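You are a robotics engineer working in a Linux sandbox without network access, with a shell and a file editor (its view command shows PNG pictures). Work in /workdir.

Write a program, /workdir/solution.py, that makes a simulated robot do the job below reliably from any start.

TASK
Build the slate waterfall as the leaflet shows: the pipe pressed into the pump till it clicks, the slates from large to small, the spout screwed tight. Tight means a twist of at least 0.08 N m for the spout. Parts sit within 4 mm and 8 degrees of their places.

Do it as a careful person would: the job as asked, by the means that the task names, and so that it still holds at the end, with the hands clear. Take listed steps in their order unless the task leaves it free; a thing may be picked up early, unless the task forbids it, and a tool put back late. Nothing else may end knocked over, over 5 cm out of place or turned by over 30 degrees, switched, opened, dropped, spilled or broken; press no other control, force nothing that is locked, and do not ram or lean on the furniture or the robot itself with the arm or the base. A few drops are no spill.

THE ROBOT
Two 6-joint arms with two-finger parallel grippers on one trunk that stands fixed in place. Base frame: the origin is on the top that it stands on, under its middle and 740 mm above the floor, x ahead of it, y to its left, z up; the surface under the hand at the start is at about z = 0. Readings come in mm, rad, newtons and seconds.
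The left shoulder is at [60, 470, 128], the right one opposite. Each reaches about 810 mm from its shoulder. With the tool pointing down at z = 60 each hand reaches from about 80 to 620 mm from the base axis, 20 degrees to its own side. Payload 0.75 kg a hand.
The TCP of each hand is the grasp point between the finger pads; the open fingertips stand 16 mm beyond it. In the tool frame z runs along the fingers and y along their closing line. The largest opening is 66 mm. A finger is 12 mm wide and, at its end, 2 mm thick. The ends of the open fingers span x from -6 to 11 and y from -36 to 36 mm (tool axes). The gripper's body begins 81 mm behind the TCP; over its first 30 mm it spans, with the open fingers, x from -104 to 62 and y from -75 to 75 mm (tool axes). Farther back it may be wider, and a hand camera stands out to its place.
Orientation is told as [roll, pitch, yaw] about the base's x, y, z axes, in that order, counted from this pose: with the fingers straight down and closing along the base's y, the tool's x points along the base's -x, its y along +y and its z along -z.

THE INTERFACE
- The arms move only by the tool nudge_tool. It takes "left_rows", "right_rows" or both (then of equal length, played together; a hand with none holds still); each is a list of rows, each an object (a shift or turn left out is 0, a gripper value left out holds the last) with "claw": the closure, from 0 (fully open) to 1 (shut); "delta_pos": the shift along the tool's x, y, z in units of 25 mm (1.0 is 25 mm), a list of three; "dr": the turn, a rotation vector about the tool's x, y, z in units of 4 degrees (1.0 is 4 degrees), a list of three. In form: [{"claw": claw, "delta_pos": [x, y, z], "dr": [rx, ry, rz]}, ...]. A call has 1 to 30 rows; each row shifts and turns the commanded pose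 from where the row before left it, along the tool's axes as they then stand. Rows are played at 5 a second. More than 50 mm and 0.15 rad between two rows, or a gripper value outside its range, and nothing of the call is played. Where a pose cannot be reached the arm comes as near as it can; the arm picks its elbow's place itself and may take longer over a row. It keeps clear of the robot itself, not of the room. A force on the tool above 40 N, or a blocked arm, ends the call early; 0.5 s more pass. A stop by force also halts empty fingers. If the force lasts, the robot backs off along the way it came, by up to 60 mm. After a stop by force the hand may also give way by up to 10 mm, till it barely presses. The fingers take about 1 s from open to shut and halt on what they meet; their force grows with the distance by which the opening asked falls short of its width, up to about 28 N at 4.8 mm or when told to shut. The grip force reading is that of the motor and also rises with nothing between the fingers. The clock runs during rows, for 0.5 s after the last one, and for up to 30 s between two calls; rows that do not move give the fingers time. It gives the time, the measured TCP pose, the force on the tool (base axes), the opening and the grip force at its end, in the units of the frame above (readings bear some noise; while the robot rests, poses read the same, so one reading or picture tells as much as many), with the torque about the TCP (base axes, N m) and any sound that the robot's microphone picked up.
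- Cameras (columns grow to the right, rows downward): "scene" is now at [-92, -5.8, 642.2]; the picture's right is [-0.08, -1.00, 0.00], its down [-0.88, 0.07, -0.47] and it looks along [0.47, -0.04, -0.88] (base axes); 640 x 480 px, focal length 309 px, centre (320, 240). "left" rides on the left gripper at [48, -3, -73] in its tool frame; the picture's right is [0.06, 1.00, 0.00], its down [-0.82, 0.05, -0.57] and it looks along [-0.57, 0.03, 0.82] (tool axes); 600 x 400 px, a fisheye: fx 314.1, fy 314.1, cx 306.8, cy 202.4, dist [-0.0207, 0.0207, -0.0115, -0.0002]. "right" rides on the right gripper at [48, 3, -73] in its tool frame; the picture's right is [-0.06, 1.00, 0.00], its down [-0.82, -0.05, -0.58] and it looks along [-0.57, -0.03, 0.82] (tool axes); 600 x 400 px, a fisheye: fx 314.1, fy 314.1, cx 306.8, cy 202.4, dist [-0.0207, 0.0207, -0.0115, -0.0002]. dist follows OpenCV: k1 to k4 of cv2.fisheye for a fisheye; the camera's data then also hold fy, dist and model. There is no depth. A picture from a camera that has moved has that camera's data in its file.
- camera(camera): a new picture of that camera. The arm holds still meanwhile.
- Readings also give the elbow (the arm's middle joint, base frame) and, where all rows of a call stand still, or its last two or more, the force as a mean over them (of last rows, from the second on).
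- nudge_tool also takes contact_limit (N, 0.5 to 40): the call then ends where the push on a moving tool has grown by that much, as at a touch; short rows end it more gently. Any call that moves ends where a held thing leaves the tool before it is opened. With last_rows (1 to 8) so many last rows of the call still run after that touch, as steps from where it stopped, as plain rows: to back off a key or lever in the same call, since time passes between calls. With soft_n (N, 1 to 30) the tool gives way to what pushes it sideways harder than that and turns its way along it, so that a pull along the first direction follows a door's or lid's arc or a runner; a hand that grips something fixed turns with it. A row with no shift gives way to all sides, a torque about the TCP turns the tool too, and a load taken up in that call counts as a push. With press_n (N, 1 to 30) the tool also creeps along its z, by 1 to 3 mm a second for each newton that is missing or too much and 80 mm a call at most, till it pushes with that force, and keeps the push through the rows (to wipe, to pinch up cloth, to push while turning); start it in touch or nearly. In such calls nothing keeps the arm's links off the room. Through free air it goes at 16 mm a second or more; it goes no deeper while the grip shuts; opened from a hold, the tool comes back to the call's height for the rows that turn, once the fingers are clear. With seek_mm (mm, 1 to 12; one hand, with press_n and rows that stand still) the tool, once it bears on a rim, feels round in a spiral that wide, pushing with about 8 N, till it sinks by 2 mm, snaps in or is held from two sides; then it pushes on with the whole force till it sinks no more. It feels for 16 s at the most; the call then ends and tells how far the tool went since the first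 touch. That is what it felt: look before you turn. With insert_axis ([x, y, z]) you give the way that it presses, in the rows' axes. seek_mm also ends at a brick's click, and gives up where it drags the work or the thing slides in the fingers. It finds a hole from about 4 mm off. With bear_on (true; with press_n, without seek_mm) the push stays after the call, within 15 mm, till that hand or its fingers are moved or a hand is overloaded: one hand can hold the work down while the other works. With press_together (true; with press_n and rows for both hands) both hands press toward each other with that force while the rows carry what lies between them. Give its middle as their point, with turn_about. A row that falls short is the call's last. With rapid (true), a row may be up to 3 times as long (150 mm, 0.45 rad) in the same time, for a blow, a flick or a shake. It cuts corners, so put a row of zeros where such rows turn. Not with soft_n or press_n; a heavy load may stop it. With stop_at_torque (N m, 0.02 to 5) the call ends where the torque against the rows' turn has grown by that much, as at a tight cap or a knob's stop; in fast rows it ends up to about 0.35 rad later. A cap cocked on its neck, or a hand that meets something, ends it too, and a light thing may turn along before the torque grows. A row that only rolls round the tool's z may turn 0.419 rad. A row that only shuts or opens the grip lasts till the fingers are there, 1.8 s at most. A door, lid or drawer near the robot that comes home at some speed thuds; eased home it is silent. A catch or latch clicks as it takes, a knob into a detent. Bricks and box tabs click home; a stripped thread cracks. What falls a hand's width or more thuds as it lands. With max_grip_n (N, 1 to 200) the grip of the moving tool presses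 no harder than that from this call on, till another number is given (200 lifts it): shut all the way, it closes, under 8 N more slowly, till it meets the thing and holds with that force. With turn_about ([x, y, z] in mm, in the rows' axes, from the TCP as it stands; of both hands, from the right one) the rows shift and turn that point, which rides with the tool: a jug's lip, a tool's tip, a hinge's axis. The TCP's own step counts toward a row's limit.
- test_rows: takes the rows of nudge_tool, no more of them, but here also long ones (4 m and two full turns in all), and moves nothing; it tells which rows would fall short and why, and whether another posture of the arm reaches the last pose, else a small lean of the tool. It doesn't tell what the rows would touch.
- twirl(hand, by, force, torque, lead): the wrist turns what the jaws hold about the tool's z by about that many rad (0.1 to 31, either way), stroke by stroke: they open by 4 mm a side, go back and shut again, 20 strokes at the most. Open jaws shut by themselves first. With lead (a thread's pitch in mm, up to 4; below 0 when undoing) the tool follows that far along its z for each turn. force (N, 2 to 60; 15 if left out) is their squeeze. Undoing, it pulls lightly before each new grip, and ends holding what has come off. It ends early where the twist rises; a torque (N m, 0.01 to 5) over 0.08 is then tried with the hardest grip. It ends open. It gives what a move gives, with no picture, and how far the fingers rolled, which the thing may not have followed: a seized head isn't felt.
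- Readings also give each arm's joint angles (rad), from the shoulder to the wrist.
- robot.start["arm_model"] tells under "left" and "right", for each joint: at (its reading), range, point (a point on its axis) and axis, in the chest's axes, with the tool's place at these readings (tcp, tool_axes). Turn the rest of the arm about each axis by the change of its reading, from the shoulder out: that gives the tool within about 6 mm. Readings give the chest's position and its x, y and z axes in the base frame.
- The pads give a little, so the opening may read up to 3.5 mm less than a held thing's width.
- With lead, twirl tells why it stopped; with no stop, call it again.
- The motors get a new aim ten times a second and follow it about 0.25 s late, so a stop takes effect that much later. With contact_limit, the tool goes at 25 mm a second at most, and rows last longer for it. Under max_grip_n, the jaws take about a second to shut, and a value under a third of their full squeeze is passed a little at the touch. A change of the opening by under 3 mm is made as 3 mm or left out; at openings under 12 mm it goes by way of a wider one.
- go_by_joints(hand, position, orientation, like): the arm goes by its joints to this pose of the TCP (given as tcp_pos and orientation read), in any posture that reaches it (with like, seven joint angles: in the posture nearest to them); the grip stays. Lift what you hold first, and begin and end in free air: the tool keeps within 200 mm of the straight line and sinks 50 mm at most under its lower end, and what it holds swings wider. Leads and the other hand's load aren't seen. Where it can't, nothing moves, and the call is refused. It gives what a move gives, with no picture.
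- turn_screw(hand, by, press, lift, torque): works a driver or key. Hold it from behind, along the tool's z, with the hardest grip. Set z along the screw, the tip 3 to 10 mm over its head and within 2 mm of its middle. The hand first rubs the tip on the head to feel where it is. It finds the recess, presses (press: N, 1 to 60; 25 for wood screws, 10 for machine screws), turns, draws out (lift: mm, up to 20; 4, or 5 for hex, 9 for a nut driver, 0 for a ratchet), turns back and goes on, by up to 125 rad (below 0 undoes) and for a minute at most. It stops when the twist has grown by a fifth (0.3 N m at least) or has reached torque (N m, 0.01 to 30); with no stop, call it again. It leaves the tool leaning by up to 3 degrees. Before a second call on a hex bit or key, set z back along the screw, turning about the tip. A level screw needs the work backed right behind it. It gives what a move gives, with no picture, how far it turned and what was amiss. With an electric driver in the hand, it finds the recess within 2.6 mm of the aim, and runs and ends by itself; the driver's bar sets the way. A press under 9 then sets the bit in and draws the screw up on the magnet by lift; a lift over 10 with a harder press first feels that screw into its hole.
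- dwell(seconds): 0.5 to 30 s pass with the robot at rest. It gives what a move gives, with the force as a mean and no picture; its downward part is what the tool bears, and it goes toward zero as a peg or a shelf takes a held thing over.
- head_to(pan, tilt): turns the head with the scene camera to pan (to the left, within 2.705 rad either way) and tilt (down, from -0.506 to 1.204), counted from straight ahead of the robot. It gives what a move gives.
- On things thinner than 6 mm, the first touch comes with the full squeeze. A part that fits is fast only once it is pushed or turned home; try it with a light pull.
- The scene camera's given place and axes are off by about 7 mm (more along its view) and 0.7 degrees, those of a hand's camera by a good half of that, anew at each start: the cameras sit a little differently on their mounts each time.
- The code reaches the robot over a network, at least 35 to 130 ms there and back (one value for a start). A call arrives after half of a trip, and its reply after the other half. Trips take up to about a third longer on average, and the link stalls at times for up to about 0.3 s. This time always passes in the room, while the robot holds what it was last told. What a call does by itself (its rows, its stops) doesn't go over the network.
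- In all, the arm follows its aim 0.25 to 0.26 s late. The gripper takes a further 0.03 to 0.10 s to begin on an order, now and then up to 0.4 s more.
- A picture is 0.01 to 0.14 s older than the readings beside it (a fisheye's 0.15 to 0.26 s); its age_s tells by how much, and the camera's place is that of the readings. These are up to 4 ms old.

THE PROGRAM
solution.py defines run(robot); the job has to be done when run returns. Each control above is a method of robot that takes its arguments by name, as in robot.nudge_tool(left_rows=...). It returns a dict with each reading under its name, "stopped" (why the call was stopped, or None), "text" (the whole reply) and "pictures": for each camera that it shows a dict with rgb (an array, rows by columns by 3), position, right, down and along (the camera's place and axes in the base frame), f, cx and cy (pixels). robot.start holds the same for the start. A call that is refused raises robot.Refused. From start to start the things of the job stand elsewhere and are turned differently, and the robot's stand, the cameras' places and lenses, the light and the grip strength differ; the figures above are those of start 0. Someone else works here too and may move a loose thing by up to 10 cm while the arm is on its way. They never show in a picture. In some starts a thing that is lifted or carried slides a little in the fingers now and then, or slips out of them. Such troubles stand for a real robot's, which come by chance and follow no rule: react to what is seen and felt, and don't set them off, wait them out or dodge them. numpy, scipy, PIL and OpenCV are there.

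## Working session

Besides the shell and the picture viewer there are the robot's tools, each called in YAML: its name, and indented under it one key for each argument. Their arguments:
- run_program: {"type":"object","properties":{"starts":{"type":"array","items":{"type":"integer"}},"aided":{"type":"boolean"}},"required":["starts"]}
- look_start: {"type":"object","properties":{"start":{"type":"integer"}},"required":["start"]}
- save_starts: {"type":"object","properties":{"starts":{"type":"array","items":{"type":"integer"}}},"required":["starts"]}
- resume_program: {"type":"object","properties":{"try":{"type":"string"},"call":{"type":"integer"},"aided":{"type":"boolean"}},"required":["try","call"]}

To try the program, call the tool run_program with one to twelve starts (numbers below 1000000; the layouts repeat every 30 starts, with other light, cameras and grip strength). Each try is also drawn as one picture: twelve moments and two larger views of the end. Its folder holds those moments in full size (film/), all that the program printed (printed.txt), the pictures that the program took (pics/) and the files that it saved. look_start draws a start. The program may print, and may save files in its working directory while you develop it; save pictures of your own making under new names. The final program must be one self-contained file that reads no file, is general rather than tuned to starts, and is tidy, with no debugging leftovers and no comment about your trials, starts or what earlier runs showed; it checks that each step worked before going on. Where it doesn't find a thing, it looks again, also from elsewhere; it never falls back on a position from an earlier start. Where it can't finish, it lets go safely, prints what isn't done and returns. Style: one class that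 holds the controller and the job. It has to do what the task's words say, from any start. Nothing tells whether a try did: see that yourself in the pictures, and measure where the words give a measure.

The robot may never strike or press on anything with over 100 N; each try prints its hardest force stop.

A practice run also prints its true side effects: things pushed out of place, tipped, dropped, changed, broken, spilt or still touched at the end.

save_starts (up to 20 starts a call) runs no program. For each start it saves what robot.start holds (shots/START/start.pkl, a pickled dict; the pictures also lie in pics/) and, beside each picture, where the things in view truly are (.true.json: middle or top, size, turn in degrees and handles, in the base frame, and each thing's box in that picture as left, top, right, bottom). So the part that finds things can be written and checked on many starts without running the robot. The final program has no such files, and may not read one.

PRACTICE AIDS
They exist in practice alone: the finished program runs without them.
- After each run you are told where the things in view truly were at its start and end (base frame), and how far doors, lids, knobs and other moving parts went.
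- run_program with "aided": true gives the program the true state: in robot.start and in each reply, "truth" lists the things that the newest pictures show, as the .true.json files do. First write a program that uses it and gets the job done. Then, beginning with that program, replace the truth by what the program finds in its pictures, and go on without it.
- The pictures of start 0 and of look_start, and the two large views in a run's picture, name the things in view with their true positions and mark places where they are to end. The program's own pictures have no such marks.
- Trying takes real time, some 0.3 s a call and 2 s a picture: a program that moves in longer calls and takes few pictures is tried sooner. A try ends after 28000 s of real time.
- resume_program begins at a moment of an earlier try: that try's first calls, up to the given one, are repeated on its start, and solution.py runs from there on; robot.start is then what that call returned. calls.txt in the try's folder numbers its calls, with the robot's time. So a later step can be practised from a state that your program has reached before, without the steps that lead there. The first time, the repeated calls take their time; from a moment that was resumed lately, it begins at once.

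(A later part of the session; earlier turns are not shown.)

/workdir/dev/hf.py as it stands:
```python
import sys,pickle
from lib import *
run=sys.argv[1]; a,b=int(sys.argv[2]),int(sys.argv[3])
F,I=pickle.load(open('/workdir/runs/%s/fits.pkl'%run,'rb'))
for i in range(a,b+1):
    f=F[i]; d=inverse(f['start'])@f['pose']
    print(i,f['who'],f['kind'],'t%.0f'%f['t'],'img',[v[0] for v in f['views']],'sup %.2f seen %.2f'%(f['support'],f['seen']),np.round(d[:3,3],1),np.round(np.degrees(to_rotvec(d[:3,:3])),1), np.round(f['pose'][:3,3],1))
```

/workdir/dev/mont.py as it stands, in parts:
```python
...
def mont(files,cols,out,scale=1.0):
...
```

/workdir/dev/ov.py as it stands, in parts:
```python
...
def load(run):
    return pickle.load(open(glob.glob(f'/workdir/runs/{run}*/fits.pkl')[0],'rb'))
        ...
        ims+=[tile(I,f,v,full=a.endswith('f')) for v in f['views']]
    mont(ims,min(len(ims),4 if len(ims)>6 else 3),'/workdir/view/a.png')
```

View /workdir/runs/055_start162/film.png

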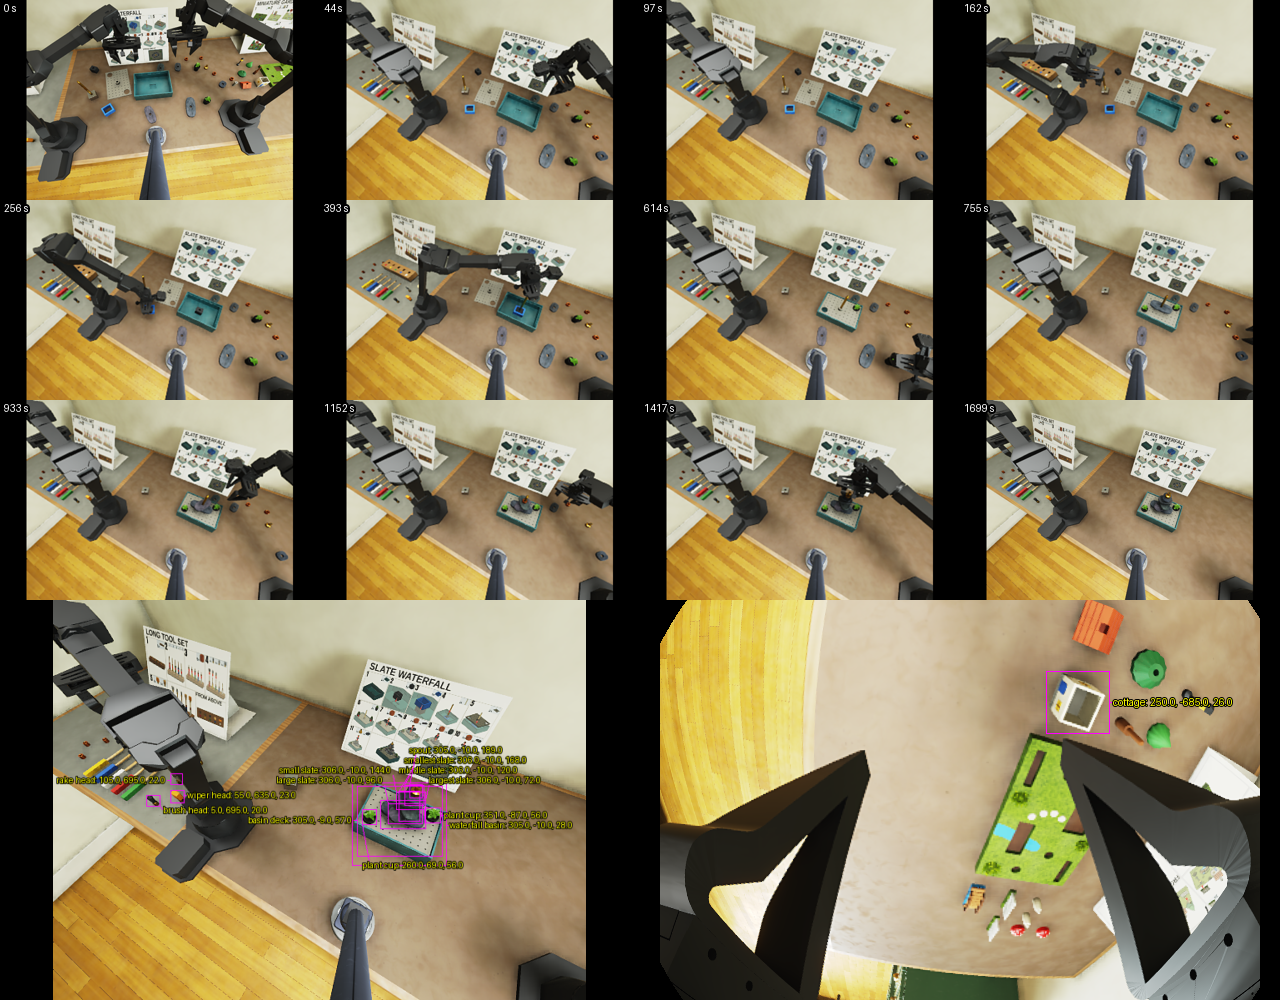

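```bash
cd /workdir; grep -n "confirm\|pick [a-z]" runs/055_start162/log.txt | cut -c1-200 | tail -24; python3 - <<'E'
import json,glob
for f in glob.glob('shots/12/pics/*.true.json'):
    d=json.load(open(f))
    for t in (d if isinstance(d,list) else [x for v in d.values() if isinstance(v,list) for x in v]):
        if isinstance(t,dict) and t['centre'][1]<-400: print(f[-20:],t['name'],t['centre'],t['size'])
E
```

```text
97: 516 confirm -> True right cup (415.9 -315.6 0.0 y0.0 t0.0) 1.67 #272 true plant cup [412.0, -315.0, 33.0] y-12
101: 530 pick cup right lean 24 w 38 cost 3.2 from (415.9 -315.6 0.0 y-30.0 t0.0) to (354.4 -88.2 33.0 y135.4 t0.0)
121: 597 confirm -> True right cup (168.9 -310.8 0.0 y0.0 t0.0) 1.82 #335 true plant cup [164.0, -311.0, 33.0] y-69
122: 597 pick cup right lean 18 w 38 cost 3.6 from (168.9 -310.8 0.0 y15.0 t0.0) to (260.7 66.9 33.0 y45.1 t0.0)
142: 671 confirm -> True right largest slate (148.6 -216.2 0.0 y171.0 t0.0) 1.87 #371 true largest slate [146.0, -216.0, 5.0] y171
143: 671 pick largest slate right lean 38 w 56 cost 2.7 from (148.6 -216.2 0.0 y-9.0 t0.0) to (307.5 -9.5 67.0 y90.0 t0.0)
162: 746 confirm -> True right spacer (364.1 -425.6 0.0 y0.0 t0.0) 1.89 #411 true spacer [361.0, -425.0, 7.0] y51
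163: 746 pick spacer right lean 30 w 24 cost 2.2 from (364.1 -425.6 0.0 y75.0 t0.0) to (307.6 -8.9 77.0 y60.1 t0.0)
182: 835 confirm -> True left large slate (128.9 20.5 0.0 y16.6 t0.0) 1.88 #450 true large slate [127.0, 21.0, 5.0] y-163
187: 846 pick large slate left lean 18 w 52 cost 2.6 from (128.9 20.5 0.0 y-163.4 t0.0) to (308.1 -9.2 91.0 y-30.0 t0.0)
206: 926 confirm -> True right spacer (308.8 -525.4 0.0 y0.0 t0.0) 1.90 #513 true spacer [306.0, -525.0, 7.0] y-111
211: 940 pick spacer right lean 24 w 24 cost 1.8 from (308.8 -525.4 0.0 y-60.0 t0.0) to (308.6 -10.1 101.0 y60.2 t0.0)
230:1016 confirm -> True right middle slate (450.3 -74.3 0.0 y163.7 t0.0) 1.88 #576 true middle slate [447.0, -75.0, 5.0] y-15
231:1016 pick middle slate right lean 10 w 48 cost 2.4 from (450.3 -74.3 0.0 y-16.3 t0.0) to (308.2 -10.2 115.0 y30.0 t0.0)
250:1081 confirm -> True right spacer (510.3 -375.3 0.0 y0.0 t0.0) 1.88 #614 true spacer [507.0, -375.0, 7.0] y74
251:1081 pick spacer right lean 18 w 24 cost 1.4 from (510.3 -375.3 0.0 y15.0 t0.0) to (308.3 -9.6 125.0 y60.0 t0.0)
270:1148 confirm -> True right small slate (450.1 -196.6 0.0 y169.8 t0.0) 1.83 #651 true small slate [447.0, -196.0, 5.0] y-11
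271:1148 pick small slate right lean 24 w 44 cost 1.3 from (450.1 -196.6 0.0 y-10.2 t0.0) to (307.8 -10.1 139.0 y110.0 t0.0)
290:1210 confirm -> True right spacer (513.2 -267.5 0.0 y0.0 t0.0) 1.85 #687 true spacer [510.0, -268.0, 7.0] y59
291:1210 pick spacer right lean 24 w 24 cost 1.1 from (513.2 -267.5 0.0 y15.0 t0.0) to (308.3 -9.9 149.0 y60.0 t0.0)
310:1269 confirm -> True right smallest slate (277.7 -455.1 0.0 y136.1 t0.0) 1.86 #723 true smallest slate [275.0, -454.0, 5.0] y136
311:1269 pick smallest slate right lean 24 w 40 cost 2.2 from (277.7 -455.1 0.0 y136.1 t0.0) to (308.2 -9.6 163.0 y0.0 t0.0)
330:1336 confirm -> True right spout (421.4 -385.9 0.0 y0.0 t0.0) 1.91 #758
331:1336 pick spout right lean 18 w 25 cost 0.5 from (421.4 -385.9 0.0 y30.0 t0.0) to (308.6 -9.5 180.0 y60.0 t0.0)
/000_scene.true.json spacer [306.0, -525.0, 7.0] [24.0, 24.0, 14.0]
/000_scene.true.json spacer [361.0, -425.0, 7.0] [24.0, 24.0, 14.0]
/000_scene.true.json smallest slate [275.0, -454.0, 5.0] [52.0, 40.0, 10.0]
/000_right.true.json spacer [306.0, -525.0, 7.0] [24.0, 24.0, 14.0]
/000_right.true.json spacer [361.0, -425.0, 7.0] [24.0, 24.0, 14.0]
/000_right.true.json smallest slate [275.0, -454.0, 5.0] [52.0, 40.0, 10.0]
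s/000_left.true.json spacer [306.0, -525.0, 7.0] [24.0, 24.0, 14.0]
s/000_left.true.json spacer [361.0, -425.0, 7.0] [24.0, 24.0, 14.0]
s/000_left.true.json smallest slate [275.0, -454.0, 5.0] [52.0, 40.0, 10.0]
```

```bash
cd /workdir; sed -n 206,216p runs/055_start162/log.txt | cut -c1-250; cd dev; cat > raw.py <<'E'
from ov import *
# raw.py RUN n...: whole pictures of these fits
F,I=load(sys.argv[1]); ims=[]
for a in sys.argv[2:]:
    f=F[int(a)]; v=f['views'][-1]; im=cv2.imdecode(I[v[0]],1)[:,:,::-1]
    im=np.ascontiguousarray(im[::-1,::-1]); cv2.putText(im,'%s t%d'%(a,f['t']),(4,14),0,.5,(0,255,255)); ims.append(im)
mont(ims,min(3,len(ims)),'/workdir/view/a.png')
E
python3 hf.py 055_start162 509 514; python3 hf.py 055_start162 545 556
```

```text
 926 confirm -> True right spacer (308.8 -525.4 0.0 y0.0 t0.0) 1.90 #513 true spacer [306.0, -525.0, 7.0] y-111
 940 measure -> pipe seen True #524 sup 0.86 rel (-0.2 -0.2 25.6 y150.4 t0.8)
 940 measure -> deck seen True #538 sup 0.93 rel (1.2 0.0 45.7 y-180.0 t0.4)
 940 measure -> large slate seen True #539 sup 0.73 rel (0.1 -1.8 90.9 y-120.1 t0.5)
 940 inspect -> right basin (307.8 -10.0 0.0 y90.1 t0.0) true waterfall basin [305.0, -10.0, 28.0] y-90
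 940 pick spacer right lean 24 w 24 cost 1.8 from (308.8 -525.4 0.0 y-60.0 t0.0) to (308.6 -10.1 101.0 y60.2 t0.0)
 950 closely spacer joint #540 0.74 alone #542 0.71  moved [ 0.4 -0.  -1.5] [0. 0. 0.]
 957 steps 48:-0.6,0.6,-1.3|2 38:-1.2,0.3,-1.5|3 30:-1.1,-0.2,-1.0|2 23:-0.2,-0.3,0.2|3 17:0.0,0.1,-0.2|2 12:-0.6,-0.0,-0.1|2 8:-0.3,-0.4,0.2|3
 963 check_hold -> #544 sup 0.90 moved [0.  0.2 0.4] [0.2 0.  0. ] at (309.0 -526.0 100.6 y-60.2 t0.4) w22.9
 963 pick -> width 22.9
 963 place right
509 measure deck t912 img [94, 95] sup 0.94 seen 0.43 [-1.1 -0.3 -1.1] [-0.1 -0.1  0. ] [307.5  -9.2  44.9]
510 measure large slate t912 img [94, 95] sup 0.87 seen 0.82 [ 0.6 -0.2 -0.6] [ 0.8 -0.4  0.2] [308.9 -10.6  90.4]
511 recognise spacer t926 img [96] sup 0.90 seen 1.00 [0.  0.5 0. ] [0. 0. 0.] [ 308.8 -525.4    0. ]
512 recognise spout t926 img [96] sup 0.00 seen 0.00 [0. 0. 0.] [0. 0. 0.] [ 415.8 -405.1    0. ]
513 recognise smallest slate t926 img [96] sup 0.80 seen 1.00 [-0.4 -0.6 -0. ] [0.  0.  3.4] [ 277.8 -455.1    0. ]
514 inspect basin t940 img [97, 98] sup 0.97 seen 0.56 [ 0.1 -0.3  0. ] [ 0.   0.  -0.1] [307.7 -10.   -0.1]
545 fitted held spacer t972 img [101] sup 0.90 seen 0.52 [-0. -0. -0.] [ 0. -0.  0.] [310.2  -8.8 208.2]
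546 check_guide basin t972 img [101] sup 0.97 seen 0.41 [-0.   0.4 -0.1] [ 0.  0. -0.] [307.3 -10.   -0. ]
547 check_guide pipe t972 img [101] sup 0.71 seen 0.72 [-0.3 -0.3 -0.2] [0. 0. 0.] [307.9  -9.7  25.4]
548 inspect basin t1009 img [102, 103] sup 0.94 seen 0.58 [-0.  0.  0.] [ 0.   0.  -0.1] [307.7 -10.    0. ]
549 inspect basin t1009 img [102, 103] sup 0.94 seen 0.58 [-0.5  0.   0. ] [0.  0.  0.2] [307.7 -10.    0. ]
550 inspect basin t1009 img [102, 103] sup 0.94 seen 0.58 [-0.  0.  0.] [ 0.   0.  -0.1] [307.7 -10.    0. ]
551 inspect basin t1009 img [102] sup 0.96 seen 0.59 [0.3 0.  0.2] [ 0.2 -0.  -0.1] [307.7  -9.7   0.2]
552 inspect basin t1009 img [103] sup 0.94 seen 0.58 [-0.1 -0.2 -0.2] [0.  0.1 0.1] [307.9 -10.1  -0.2]
553 measure built pipe t1009 img [102, 103] sup 0.74 seen 0.58 [ 0.1  0.  -0. ] [-0.2 -0.5 -0. ] [307.5 -10.8  26. ]
554 measure built pipe t1009 img [102, 103] sup 0.74 seen 0.58 [ 0. -0. -0.] [ 0.4 -1.5 -0. ] [307.5 -10.8  26. ]
555 measure built pipe t1009 img [102, 103] sup 0.73 seen 0.58 [ 0.1 -0.   0. ] [ 0.9 -0.6  0. ] [307.5 -10.8  26. ]
556 measure built pipe t1009 img [102, 103] sup 0.75 seen 0.58 [ 0.1 -0.   0. ] [0.4 0.4 0. ] [307.5 -10.8  26. ]
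```

```bash
cd /workdir/dev; python3 raw.py 055_start162 411 511 542 544 723 758
```

```text
(no output)
```

View /workdir/view/a.png

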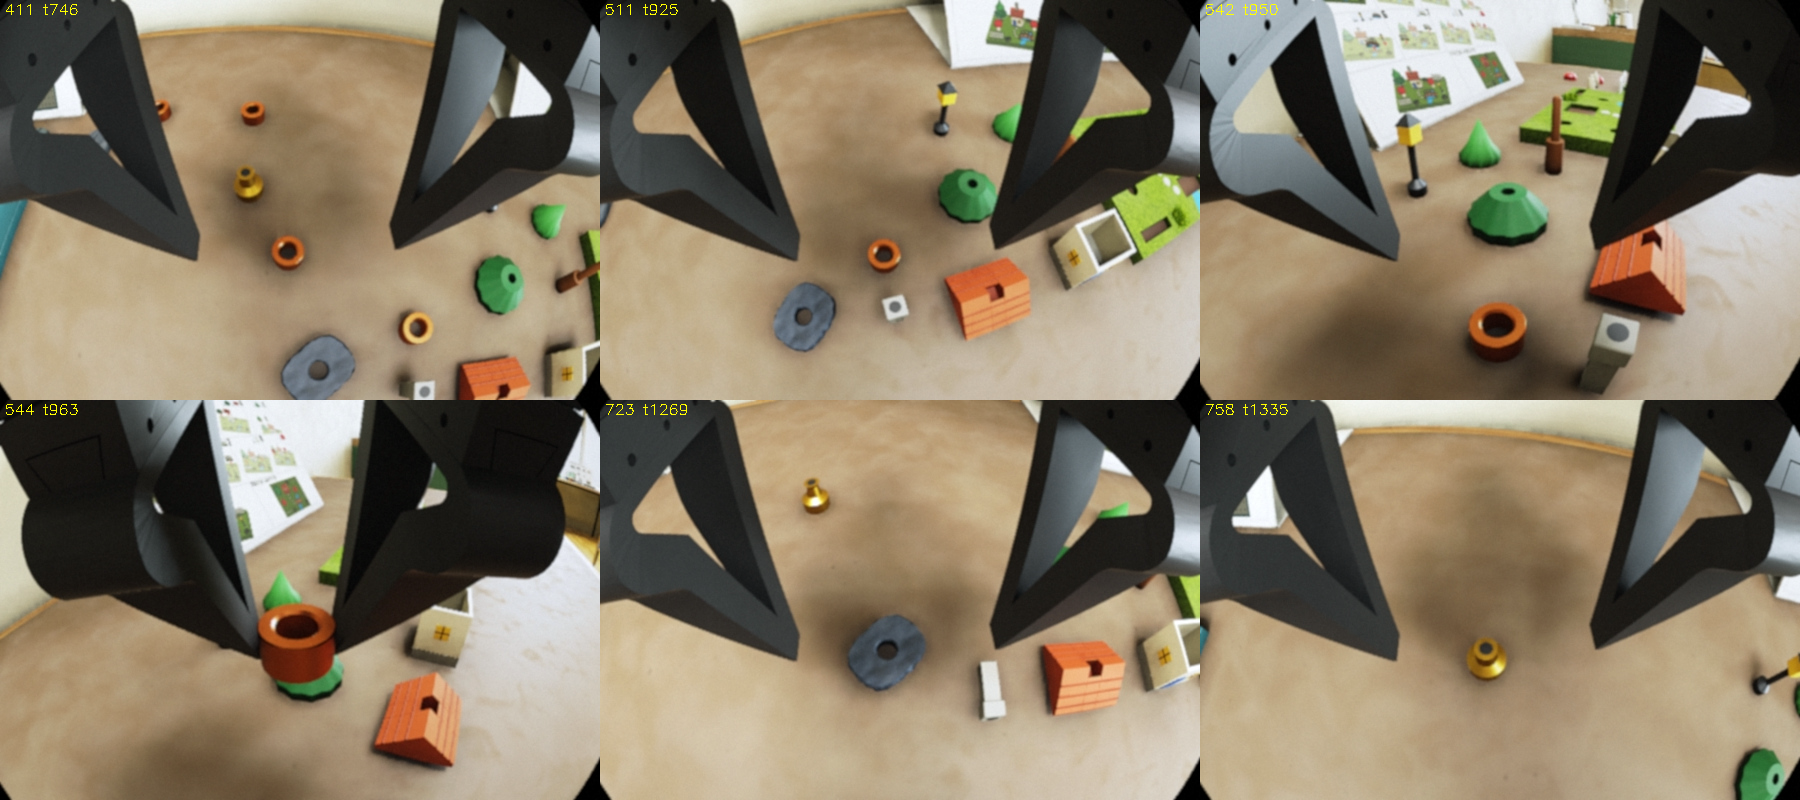

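```bash
cd /workdir; wc -l src/*.py dev/hook.py; sed -n 1,420p src/g_job.py
```

```text
   237 src/a_math.py
   213 src/b_edges.py
   153 src/c_parts.py
   114 src/d_find.py
    59 src/e_adjust.py
   104 src/f_space.py
  1195 src/g_job.py
   162 dev/hook.py
  2237 total


# ---------------------------------------------------------------- the job
# Trouble that a step can recover from is raised as a RuntimeError.

PARKED = {hand: backward(hand, make_pose((115, side * 665, 300), tool_axes(side * 1.3)))
          for hand, side in zip(HANDS, (1, -1))}
SCENE_PANS = (-0.4, 0.05, 0.5)
CLUTTER_HEIGHT = 70
TRAVEL_HEIGHT = 100
CALIBRATION_VIEWS = ((0, 60, 330), (0, 85, 300), (-60, 65, 300), (60, 65, 300), (0, 42, 280), (-115, 70, 280),
                     (115, 70, 280), (-85, 45, 260), (85, 45, 260), (30, 40, 380), (-30, 40, 380), (0, 70, 400),
                     (0, 35, 450), (-40, 50, 330), (40, 50, 330), (160, 65, 280), (25, 35, 300), (-25, 35, 300),
                     (20, 50, 420), (-20, 50, 420), (40, 26, 350), (-20, 26, 430), (0, 26, 300), (0, 35, 360),
                     (0, 40, 480, 35), (0, 40, 480, -35), (0, 28, 420, 35), (0, 28, 420, -35), (25, 28, 480),
                     (-25, 28, 480), (0, 45, 520), (10, 35, 380, 25), (-10, 35, 380, -25))
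TAP_OFFSETS = np.array([(0.5 * math.cos(2.4 * k), 0.35 * math.sin(2.4 * k), 0) for k in range(30)]) * np.sqrt(np.arange(30))[:, None]
SINKS = [upright(0, 0, z) for z in (0, -4, -8, 4)]
SHIFTS = [upright(x, 0) for x in (5, -5)] + [upright(0, 0, 0, angle) for angle in np.radians([3, -3, 6, -6, 10, -10, 16, -16])]
SWINGS = [upright(0, 0, 8) @ make_pose(rotation=turn(1, angle)) @ upright(0, 0, -8)
          for size in (0.12, 0.26, 0.4, 0.55) for angle in (size, -size)]
PAD = np.array([2.5, 0, 11])
PUSHES = (8, 15, 20, 25, 30)
STROKE_LEANS = np.radians([0, 10, 18, 26, 34, 42])
STROKE_STEP = math.radians(12)
MOST_TURN = 6 * 2 * math.pi
ATTEMPTS = 7


def leanings(pose):
    """The ways in which the pipe may lean from this foot."""
    return [make_pose(pose[:3, 3], from_rotvec([*lean, 0]) @ turn(2, yaw_of(pose)))
            for lean in [(0, 0), *circle(0.04, count=6), *circle(0.08, count=12)]]


def resists(twists):
    """Whether the last few twists, noisy as they are, show a thread that is tight."""
    return any(sum(twists[-count:]) > 0.2 + 0.06 * count for count in range(1, 6))


class Builder:
    """Drives the two arms and builds the waterfall."""

    def __init__(self, robot):
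        self.robot = robot
        self.random = np.random.default_rng(0)
        self.arms = {hand: Record(calibration=np.zeros(len(CALIBRATION_SPREAD)), sightings=[], held=None, parked=False)
                     for hand in HANDS}
        self.clicked = self.tight = False
        self.basin_lost = True
        self.note(robot.start)
        for hand, arm in self.arms.items():
            arm.aim = arm.q
            arm.mount = inverse(forward(hand, arm.q)) @ make_view(robot.start["pictures"][hand]).pose
        self.leaflets, self.stands, self.hints, self.refuted, self.loose, self.built = [], [], [], [], [], []
        self.basin = self.sighted_by = self.overview = self.plan = None
        self.setbacks, self.remarks, self.tested = [], [], {}
        self.wall = wall_behind(upright(470, 0))

    # ------------------------------------------------------------ readings and moves

    def note(self, reply):
        self.clicked |= any(sound in str(reply.get("heard")) for sound in ("snap", "click"))
        for hand, arm in self.arms.items():
            axes = Rotation.from_euler("xyz", reply[f"{hand}_orientation"]).as_matrix() @ TOOL_DOWN
            coarse = np.delete(reply[f"{hand}_joint angles"], 2) * JOINT_SIGN[hand]
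            fine = backward(hand, make_pose(reply[f"{hand}_tcp_pos"], axes))
            arm.q = fine if fine is not None and np.abs(fine - coarse).max() < 0.01 else coarse
            arm.opening, arm.force = reply[f"{hand}_grip_width"], np.array(reply[f"{hand}_contact_force"])
            arm.twist = -axes[:, 2] @ reply[f"{hand}_moment"]
        return reply

    def call(self, control, **arguments):
        """Uses one of the robot's controls and notes the readings that it gives."""
        try:
            return self.note(getattr(self.robot, control)(**arguments))
        except self.robot.Refused as refusal:
            raise RuntimeError(f"the robot refused {control}: {refusal}") from None

    def tool(self, hand):
        return make_pose(*true_tool(hand, self.arms[hand].q, self.arms[hand].calibration))

    def joints_for(self, hand, pose):
        """The motor readings that truly put the tool at this pose, or None if the arm can't take it."""
        calibration = self.arms[hand].calibration
        q = backward(hand, inverse(base_error(hand, calibration)) @ pose)
        if q is None:
            return None
        q = q - joint_errors(q - calibration[:6], calibration)
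        return q if self.allowed(q) else None

    @staticmethod
    def allowed(q):
        return bool(((q > JOINT_LOW) & (q < JOINT_HIGH)).all())

    def rows_along(self, hand, poses):
        """The rows that take the commanded pose through these poses."""
        poses = [forward(hand, self.arms[hand].aim), *poses]
        return [{"delta_pos": (step[:3, 3] / 25).tolist(), "dr": (to_rotvec(step[:3, :3]) / math.radians(4)).tolist()}
                for step in (inverse(before) @ after for before, after in zip(poses, poses[1:]))]

    def play(self, hand, path):
        """Sends the arm through a list of joint vectors, one for each row; too long a step gets more rows."""
        arm, poses = self.arms[hand], []
        for before, after in zip([arm.aim, *path], path):
            step = inverse(forward(hand, before)) @ forward(hand, after)
            count = int(max(norm(step[:3, 3]) / 42, norm(to_rotvec(step[:3, :3])) / 0.125)) + 1
            poses += [forward(hand, q) for q in np.linspace(before, after, count + 1)[1:]]
        rows, arm.parked = self.rows_along(hand, poses), False
        for first in range(0, len(rows), 30):
            reply = self.call("nudge_tool", **{f"{hand}_rows": rows[first:first + 30]})
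            if reply["stopped"] or "would meet" in reply["text"]:
                arm.aim = arm.q
                raise RuntimeError(f"the {hand} arm was stopped: {reply['stopped'] or 'too near to the robot'}")
        arm.aim = path[-1]

    def accepted(self, hand, path, opening):
        """Asks the robot whether it would go down along this path of joint vectors, given from the bottom up."""
        key = (hand, *np.round(path[0], 2), round(opening))
        if key not in self.tested:
            joints = [*np.linspace(self.arms[hand].aim, path[-1], 10)[1:], *path[::-1]]
            rows = [dict(row, claw=1 - opening / FULL_OPENING)
                    for row in self.rows_along(hand, [forward(hand, q) for q in joints])]
            try:
                self.tested[key] = "fall short" not in self.robot.test_rows(**{f"{hand}_rows": rows})["text"]
            except self.robot.Refused:
                return False
        return self.tested[key]

    def sweep(self, hand, corners, pace=1.0):
        """Moves smoothly through joint vectors, straight from one to the next, and comes to rest."""
        corners = np.array([self.arms[hand].q, *corners])
        fine = np.vstack([corners[:1], *(np.linspace(a, b, 12)[1:] for a, b in zip(corners, corners[1:]))])
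        tcp, axes = chain(hand, fine)[2:]
        effort = np.maximum(norm(np.diff(tcp, axis=0)) / 33, norm(to_rotvec(axes[1:] @ axes[:-1].transpose(0, 2, 1))) / 0.1)
        along = np.r_[0, np.cumsum(effort + 1e-6)] / pace
        speeds = np.minimum(1, 0.35 * np.arange(1, math.ceil(along[-1]) + 4))
        speeds = np.minimum(speeds, speeds[::-1])
        marks = np.r_[0, np.cumsum(speeds) / speeds.sum()] * along[-1]
        path = np.stack([np.interp(marks, along, joint) for joint in fine.T], 1)
        aims = path[1:] + lead(hand, path[1:], way_of(np.diff(path, axis=0)))
        self.play(hand, [*aims, aims[-1]])

    def rezero(self, hand):
        """Sets the commanded pose anew, since rows only tell steps from it."""
        aim = self.arms[hand].aim
        pose = forward(hand, aim)
        orientation = Rotation.from_matrix(pose[:3, :3] @ TOOL_DOWN).as_euler("xyz")
        self.call("go_by_joints", hand=hand, position=pose[:3, 3].tolist(), orientation=orientation.tolist(),
                  like=np.insert(aim * JOINT_SIGN[hand], 2, 0).tolist())

    def set_opening(self, hand, opening, **options):
        row = {"claw": float(np.clip(1 - opening / FULL_OPENING, 0, 1))}
        self.call("nudge_tool", **{f"{hand}_rows": [row, row]}, **options)

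    def slide(self, hand, pose, pace=0.7):
        """Moves the tool along a straight line."""
        start = self.tool(hand)
        swivel = to_rotvec(pose[:3, :3] @ start[:3, :3].T)
        count = int(norm(pose[:3, 3] - start[:3, 3]) // 15) + 1
        path = [self.joints_for(hand, make_pose(start[:3, 3] + share * (pose - start)[:3, 3],
                                                from_rotvec(share * swivel) @ start[:3, :3]))
                for share in np.arange(1, count + 1) / count]
        if any(q is None for q in path):
            raise RuntimeError(f"the {hand} arm can't reach along its line")
        self.sweep(hand, path, pace)

    def steer(self, hand, pose, point=(0, 0, 0), held_up=math.inf):
        """One small, exact step toward a pose; tells by how much `point` of the tool has missed its place.
        If that stays less than `held_up` too high, what each joint lacks trims its lead for further steps."""
        arm, goal = self.arms[hand], self.joints_for(hand, pose)
        if goal is None:
            raise RuntimeError(f"the {hand} arm can't reach its goal")
        way = way_of(goal - arm.q)
        shares = np.array([1 + way, 1 - way]) / 2
        self.play(hand, [goal + lead(hand, goal, way) + (shares * arm.trim).sum(0)])
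        miss = apply(self.tool(hand), point) - apply(pose, point)
        if miss[2] < held_up:
            arm.trim += 0.35 * shares * np.clip(goal - arm.q, -0.008, 0.008)
        return miss

    def begin_steering(self, hand):
        self.rezero(hand)
        self.arms[hand].trim = np.zeros((2, 6))

    # ------------------------------------------------------------ free space

    def screens(self, *without):
        """The boxes of all known things but these."""
        things = [thing for thing in (*self.leaflets, *self.stands, *self.loose, *self.built)
                  if not any(thing is x for x in without)]
        return [box for thing in things for box in boxes_of(thing, any(thing is x for x in self.loose))]

    def obstacles(self, *without):
        return [*FIXTURES, self.wall, *self.screens(*without)]

    def clearance(self, hand, path, boxes, balls, floor=-100.0):
        """For each joint vector, how far the arm keeps from the boxes and above the floor."""
        path = np.atleast_2d(path)
        centres, radii = arm_balls(hand, path + joint_errors(path, self.arms[hand].calibration), balls)
        return np.minimum(gaps(centres, radii, boxes), centres[..., 2] - radii - floor).min(1)

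    def balls(self, hand):
        arm = self.arms[hand]
        return np.vstack([hand_balls(arm.opening)] + ([balls_of(arm.held.kind, arm.held.pose)] if arm.held else []))

    def route(self, hand, goal):
        """Joint vectors to pass on the way to the goal, well clear of everything; None if there is no such way."""
        start, boxes, balls = self.arms[hand].q, self.obstacles(), self.balls(hand)
        ends = self.clearance(hand, [start, goal], boxes, balls, CLUTTER_HEIGHT)
        if ends[1] < 8:
            return None
        for attempt in range(80):
            middles = [start + (goal - start) * share for share in ([], [0.5], [0.15, 0.85])[min(attempt, 2 - attempt % 2)]]
            lift = self.random.uniform(0, 0.6) * np.array([0, -1, 0, 0, 0.6, 0])
            corners = np.array([start, *(q + lift + self.random.normal(size=6) * attempt / 250 for q in middles), goal])
            if not self.allowed(corners[1:]):
                continue
            path = np.vstack([np.linspace(a, b, int(np.abs(b - a).max() / 0.05) + 3) for a, b in zip(corners, corners[1:])])
            along = np.r_[0, np.cumsum(norm(np.diff(chain(hand, path)[2], axis=0)))]
            needed = np.minimum(np.minimum(ends[0] - 3 + 0.15 * along, ends[1] - 3 + 0.15 * (along[-1] - along)), 28)
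            if (self.clearance(hand, path, boxes, balls, CLUTTER_HEIGHT) >= needed).all():
                return corners[1:]
        return None

    def travel(self, hand, goal):
        """Takes the arm to these joint angles, the other one being parked. Tells whether there was a way."""
        if goal is None:
            return False
        corners = self.route(hand, goal)
        if corners is None:
            return False
        if goal is not PARKED[hand]:
            self.park(OTHER[hand])
        self.sweep(hand, corners, 0.85 if self.arms[hand].held else 1.0)
        if np.abs(self.arms[hand].q - goal).max() > 0.05:
            self.rezero(hand)
        return True

    def park(self, hand):
        if not self.arms[hand].parked:
            if not self.travel(hand, PARKED[hand]):
                raise RuntimeError(f"the {hand} arm finds no way to its rest")
            self.arms[hand].parked = True

    # ------------------------------------------------------------ pictures

    def picture(self, hand):
        arm = self.arms[hand]
        self.call("dwell", seconds=0.5)
        view = make_view(self.robot.camera(camera=hand)["pictures"][hand])
        fine = backward(hand, view.pose @ inverse(arm.mount))
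        arm.q = fine if fine is not None and np.abs(fine - arm.q).max() < 0.01 else arm.q
        view.hand, view.q, view.mount = hand, arm.q, arm.mount
        view.pose = true_mount(arm.mount, arm.calibration)
        for side in (1, -1):
            hide(view, (FINGER_CORNERS + (0, arm.opening / 2, 0)) * (1, side, 1), 3 if arm.sightings else 15)
        view.pose = self.tool(hand) @ view.pose
        hide_robot(view, self.arms)
        return view

    def look(self, hand, point, options):
        """A picture of a point from the first of the options that the arm can take; None if it can take none.
        Each is the azimuth from the arm's own direction and the elevation in degrees, the distance, and perhaps
        an angle by which the camera aims past the point."""
        arm = self.arms[hand]
        eye = true_mount(arm.mount, arm.calibration)[:3, 3]
        outward = math.atan2(*(point - SHOULDER[hand])[1::-1])
        for option in options:
            azimuth, elevation, distance, past = (*option, 0)[:4]
            heading, slope = outward + math.radians(azimuth), math.radians(elevation)
            axes = tool_axes(heading + math.radians(past), math.radians(65 + abs(past) / 3) - slope)
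            sight = turn(2, heading) @ (math.cos(slope), 0, -math.sin(slope))
            q = self.joints_for(hand, make_pose(point - distance * sight - axes @ eye, axes))
            if q is not None and self.clearance(hand, q, self.obstacles(), self.balls(hand), CLUTTER_HEIGHT)[0] > 22 \
                    and self.travel(hand, q):
                if arm.held is None and arm.opening < FULL_OPENING - 4:
                    self.set_opening(hand, FULL_OPENING)
                return self.picture(hand)
        return None

    def look_down(self, hand, point, distance):
        options = [(azimuth, elevation, distance + extra) for elevation in (70, 60, 80, 50, 42) for extra in (0, 50, 110)
                   for azimuth in (0, 50, -50, 100, -100, 150, -150)]
        return self.look(hand, point, options)

    def look_aslant(self, hand, point, distance, side):
        """A picture from one side, a little different each time."""
        aside, higher = self.random.uniform(-1, 1, 2) * (7, 3)
        return self.look(hand, point, [(side * azimuth + aside, elevation + higher, distance + extra) for extra in (0, 40, 90)
                                       for elevation in (50, 42, 60, 35) for azimuth in (45, 65, 30, 90, 15, 120)])

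    # ------------------------------------------------------------ finding things

    def survey(self):
        """Takes stock of the table with the scene camera."""
        for hand in HANDS:
            self.park(hand)
        views = []
        for pan in SCENE_PANS:
            self.call("head_to", pan=pan, tilt=1.0)
            self.call("dwell", seconds=0.5)
            views.append(make_view(self.robot.camera(camera="scene")["pictures"]["scene"]))
            hide_robot(views[-1], self.arms)
        self.overview = views[1]
        if not self.leaflets:
            self.locate_leaflets(views)
        self.add_hints(views, [kind for kind in KIT if self.wanted(kind)])
        if self.basin_lost:
            self.locate_basin(max(gather(views, "basin"), key=lambda hint: hint.score, default=None))

    def locate_leaflets(self, views):
        """Finds the job's leaflet, which stands before the wall, and those of the kits to either side."""
        for corners in [(400, -350), (640, 550)], [(400, -1200), (640, -450)], [(230, 700), (480, 1250)]:
            hint = max(gather(views, "leaflet", corners), key=lambda hint: hint.score, default=None)
            if hint and hint.score > 0.3:
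                self.leaflets.append(hint)
                if corners[0][1] < 0 < corners[1][1]:
                    self.wall = wall_behind(hint.pose)

    def locate_basin(self, hint):
        """Takes the best hint for the basin, at first or after it has been moved."""
        if hint and hint.score > 0.45:
            if self.basin is None:
                self.basin = Record(kind="basin", pose=hint.pose, step=None)
                self.built.append(self.basin)
            self.move_work(nearest_stance("basin", hint.pose, self.basin.pose))
            self.sort_hints()
        elif self.basin is None:
            raise RuntimeError("the basin wasn't found")
        self.basin_lost = False

    def lose_basin(self, trouble):
        self.basin_lost, self.sighted_by = True, None
        raise RuntimeError(trouble)

    def wanted(self, kind):
        return KIT[kind] - sum(thing.kind == kind for thing in self.built)

    def add_hints(self, views, kinds, corners=TABLE):
        for view in views:
            for leaflet in self.leaflets:
                hide(view, apply(leaflet.pose, LEAFLET_CORNERS), 1)
        for kind in kinds:
            for hint in gather(views, kind, corners):
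                if sum(old.kind == kind and apart(hint, old) < 20 for old in self.refuted) < 2:
                    self.hints.append(hint)
        self.sort_hints()

    def sort_hints(self):
        """Takes the best hints that don't contradict each other for the loose things."""
        self.loose = []
        for hint in sorted(self.hints, key=lambda hint: -hint.score):
            if hint.score > 0.45 and sum(thing.kind == hint.kind for thing in self.loose) < self.wanted(hint.kind) \
                    and not any(overlap(hint, thing) for thing in self.loose + self.built):
                self.loose.append(hint)

    def forget(self, thing, kinds=KIT):
        self.hints = [hint for hint in self.hints if hint.kind not in kinds or apart(hint, thing) > 20]
        self.sort_hints()

    def nearer_hand(self, point):
        return min(HANDS, key=lambda hand: norm(point[:2] - SHOULDER[hand][:2]))

    def find(self, kind):
        """A loose thing of this kind, confirmed from close by. Looks again, and from elsewhere, as needed."""
        searches = self.searches(kind)
        while True:
            things = [thing for thing in self.loose if thing.kind == kind]
            if things:
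                thing = max(things, key=lambda thing: thing.score)
                if self.confirm(self.nearer_hand(thing.pose[:3, 3]), thing):
                    return thing
            elif not next(searches, False):
                raise RuntimeError(f"no {kind} was found")

    def searches(self, kind):
        """Each turn of this generator looks for hints in one more way."""
        self.survey()
        yield True
        beyond = self.basin.pose[:2, 3] * (1, 1.2) + (130, 0)
        for x, y in [beyond, (130, 660), (230, 470), (230, -470), (380, 620), (400, 330), (150, 220), (150, -220),
                     (400, -250), (600, -250), (400, 0), (600, 330), (420, -500), (100, 0), (130, -640)]:
            point = np.array([min(x, 560), y, 0.0])
            self.calibrate(self.nearer_hand(point))
            view = self.look_down(self.nearer_hand(point), point, 290)
            if view:
                self.add_hints([view], [kind], np.clip([point[:2] - 220, point[:2] + 220], *TABLE))
                yield True

    def confirm(self, hand, thing):
        """Looks at a thing from close by and corrects its pose. If it isn't there, what is there is noted instead."""
        self.calibrate(hand)
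        shape = SHAPES[thing.kind]
        point, distance = apply(thing.pose, 0.6 * shape.size[2] * UP), 180 + 0.5 * max(shape.size)
        side = self.random.choice((1, -1))
        view = self.look_aslant(hand, point, distance, side) if thing.kind in ("pipe", "cup") else None
        view = view or self.look_down(hand, point, distance)
        if view is None:
            raise RuntimeError(f"the {hand} hand can't get a view of the {thing.kind}")
        if self.recognise(view, thing, 22, 88):
            thing.views = [view]
            for other in self.loose:
                if other is not thing and apart(other, thing) < 220:
                    self.recognise(view, other, 16, 12)
            if thing.kind == "pipe":
                thing.views += filter(None, [self.look_aslant(hand, point, distance, -side)])
                thing.pose = self.best_fit(thing.views, shape, thing, leanings(thing.pose), [1, 1, 0, 0.03, 0.03, 0]).pose
            return True
        self.refuted.append(thing)
        self.forget(thing, [thing.kind])
        self.add_hints([view], [kind for kind in KIT if self.wanted(kind)],
                       np.clip([thing.pose[:2, 3] - 140, thing.pose[:2, 3] + 140], *TABLE))
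        return False

    def recognise(self, view, thing, reach, swivel):
        """Corrects a thing's pose if the view shows it within `reach` mm and `swivel` degrees of that pose."""
        alike = likeness(beside_table(view), SHAPES[thing.kind])
        found = locate(view, thing.kind, thing.pose, reach, swivel, alike, self.screens(thing))
        if found.score > 0.5:
```

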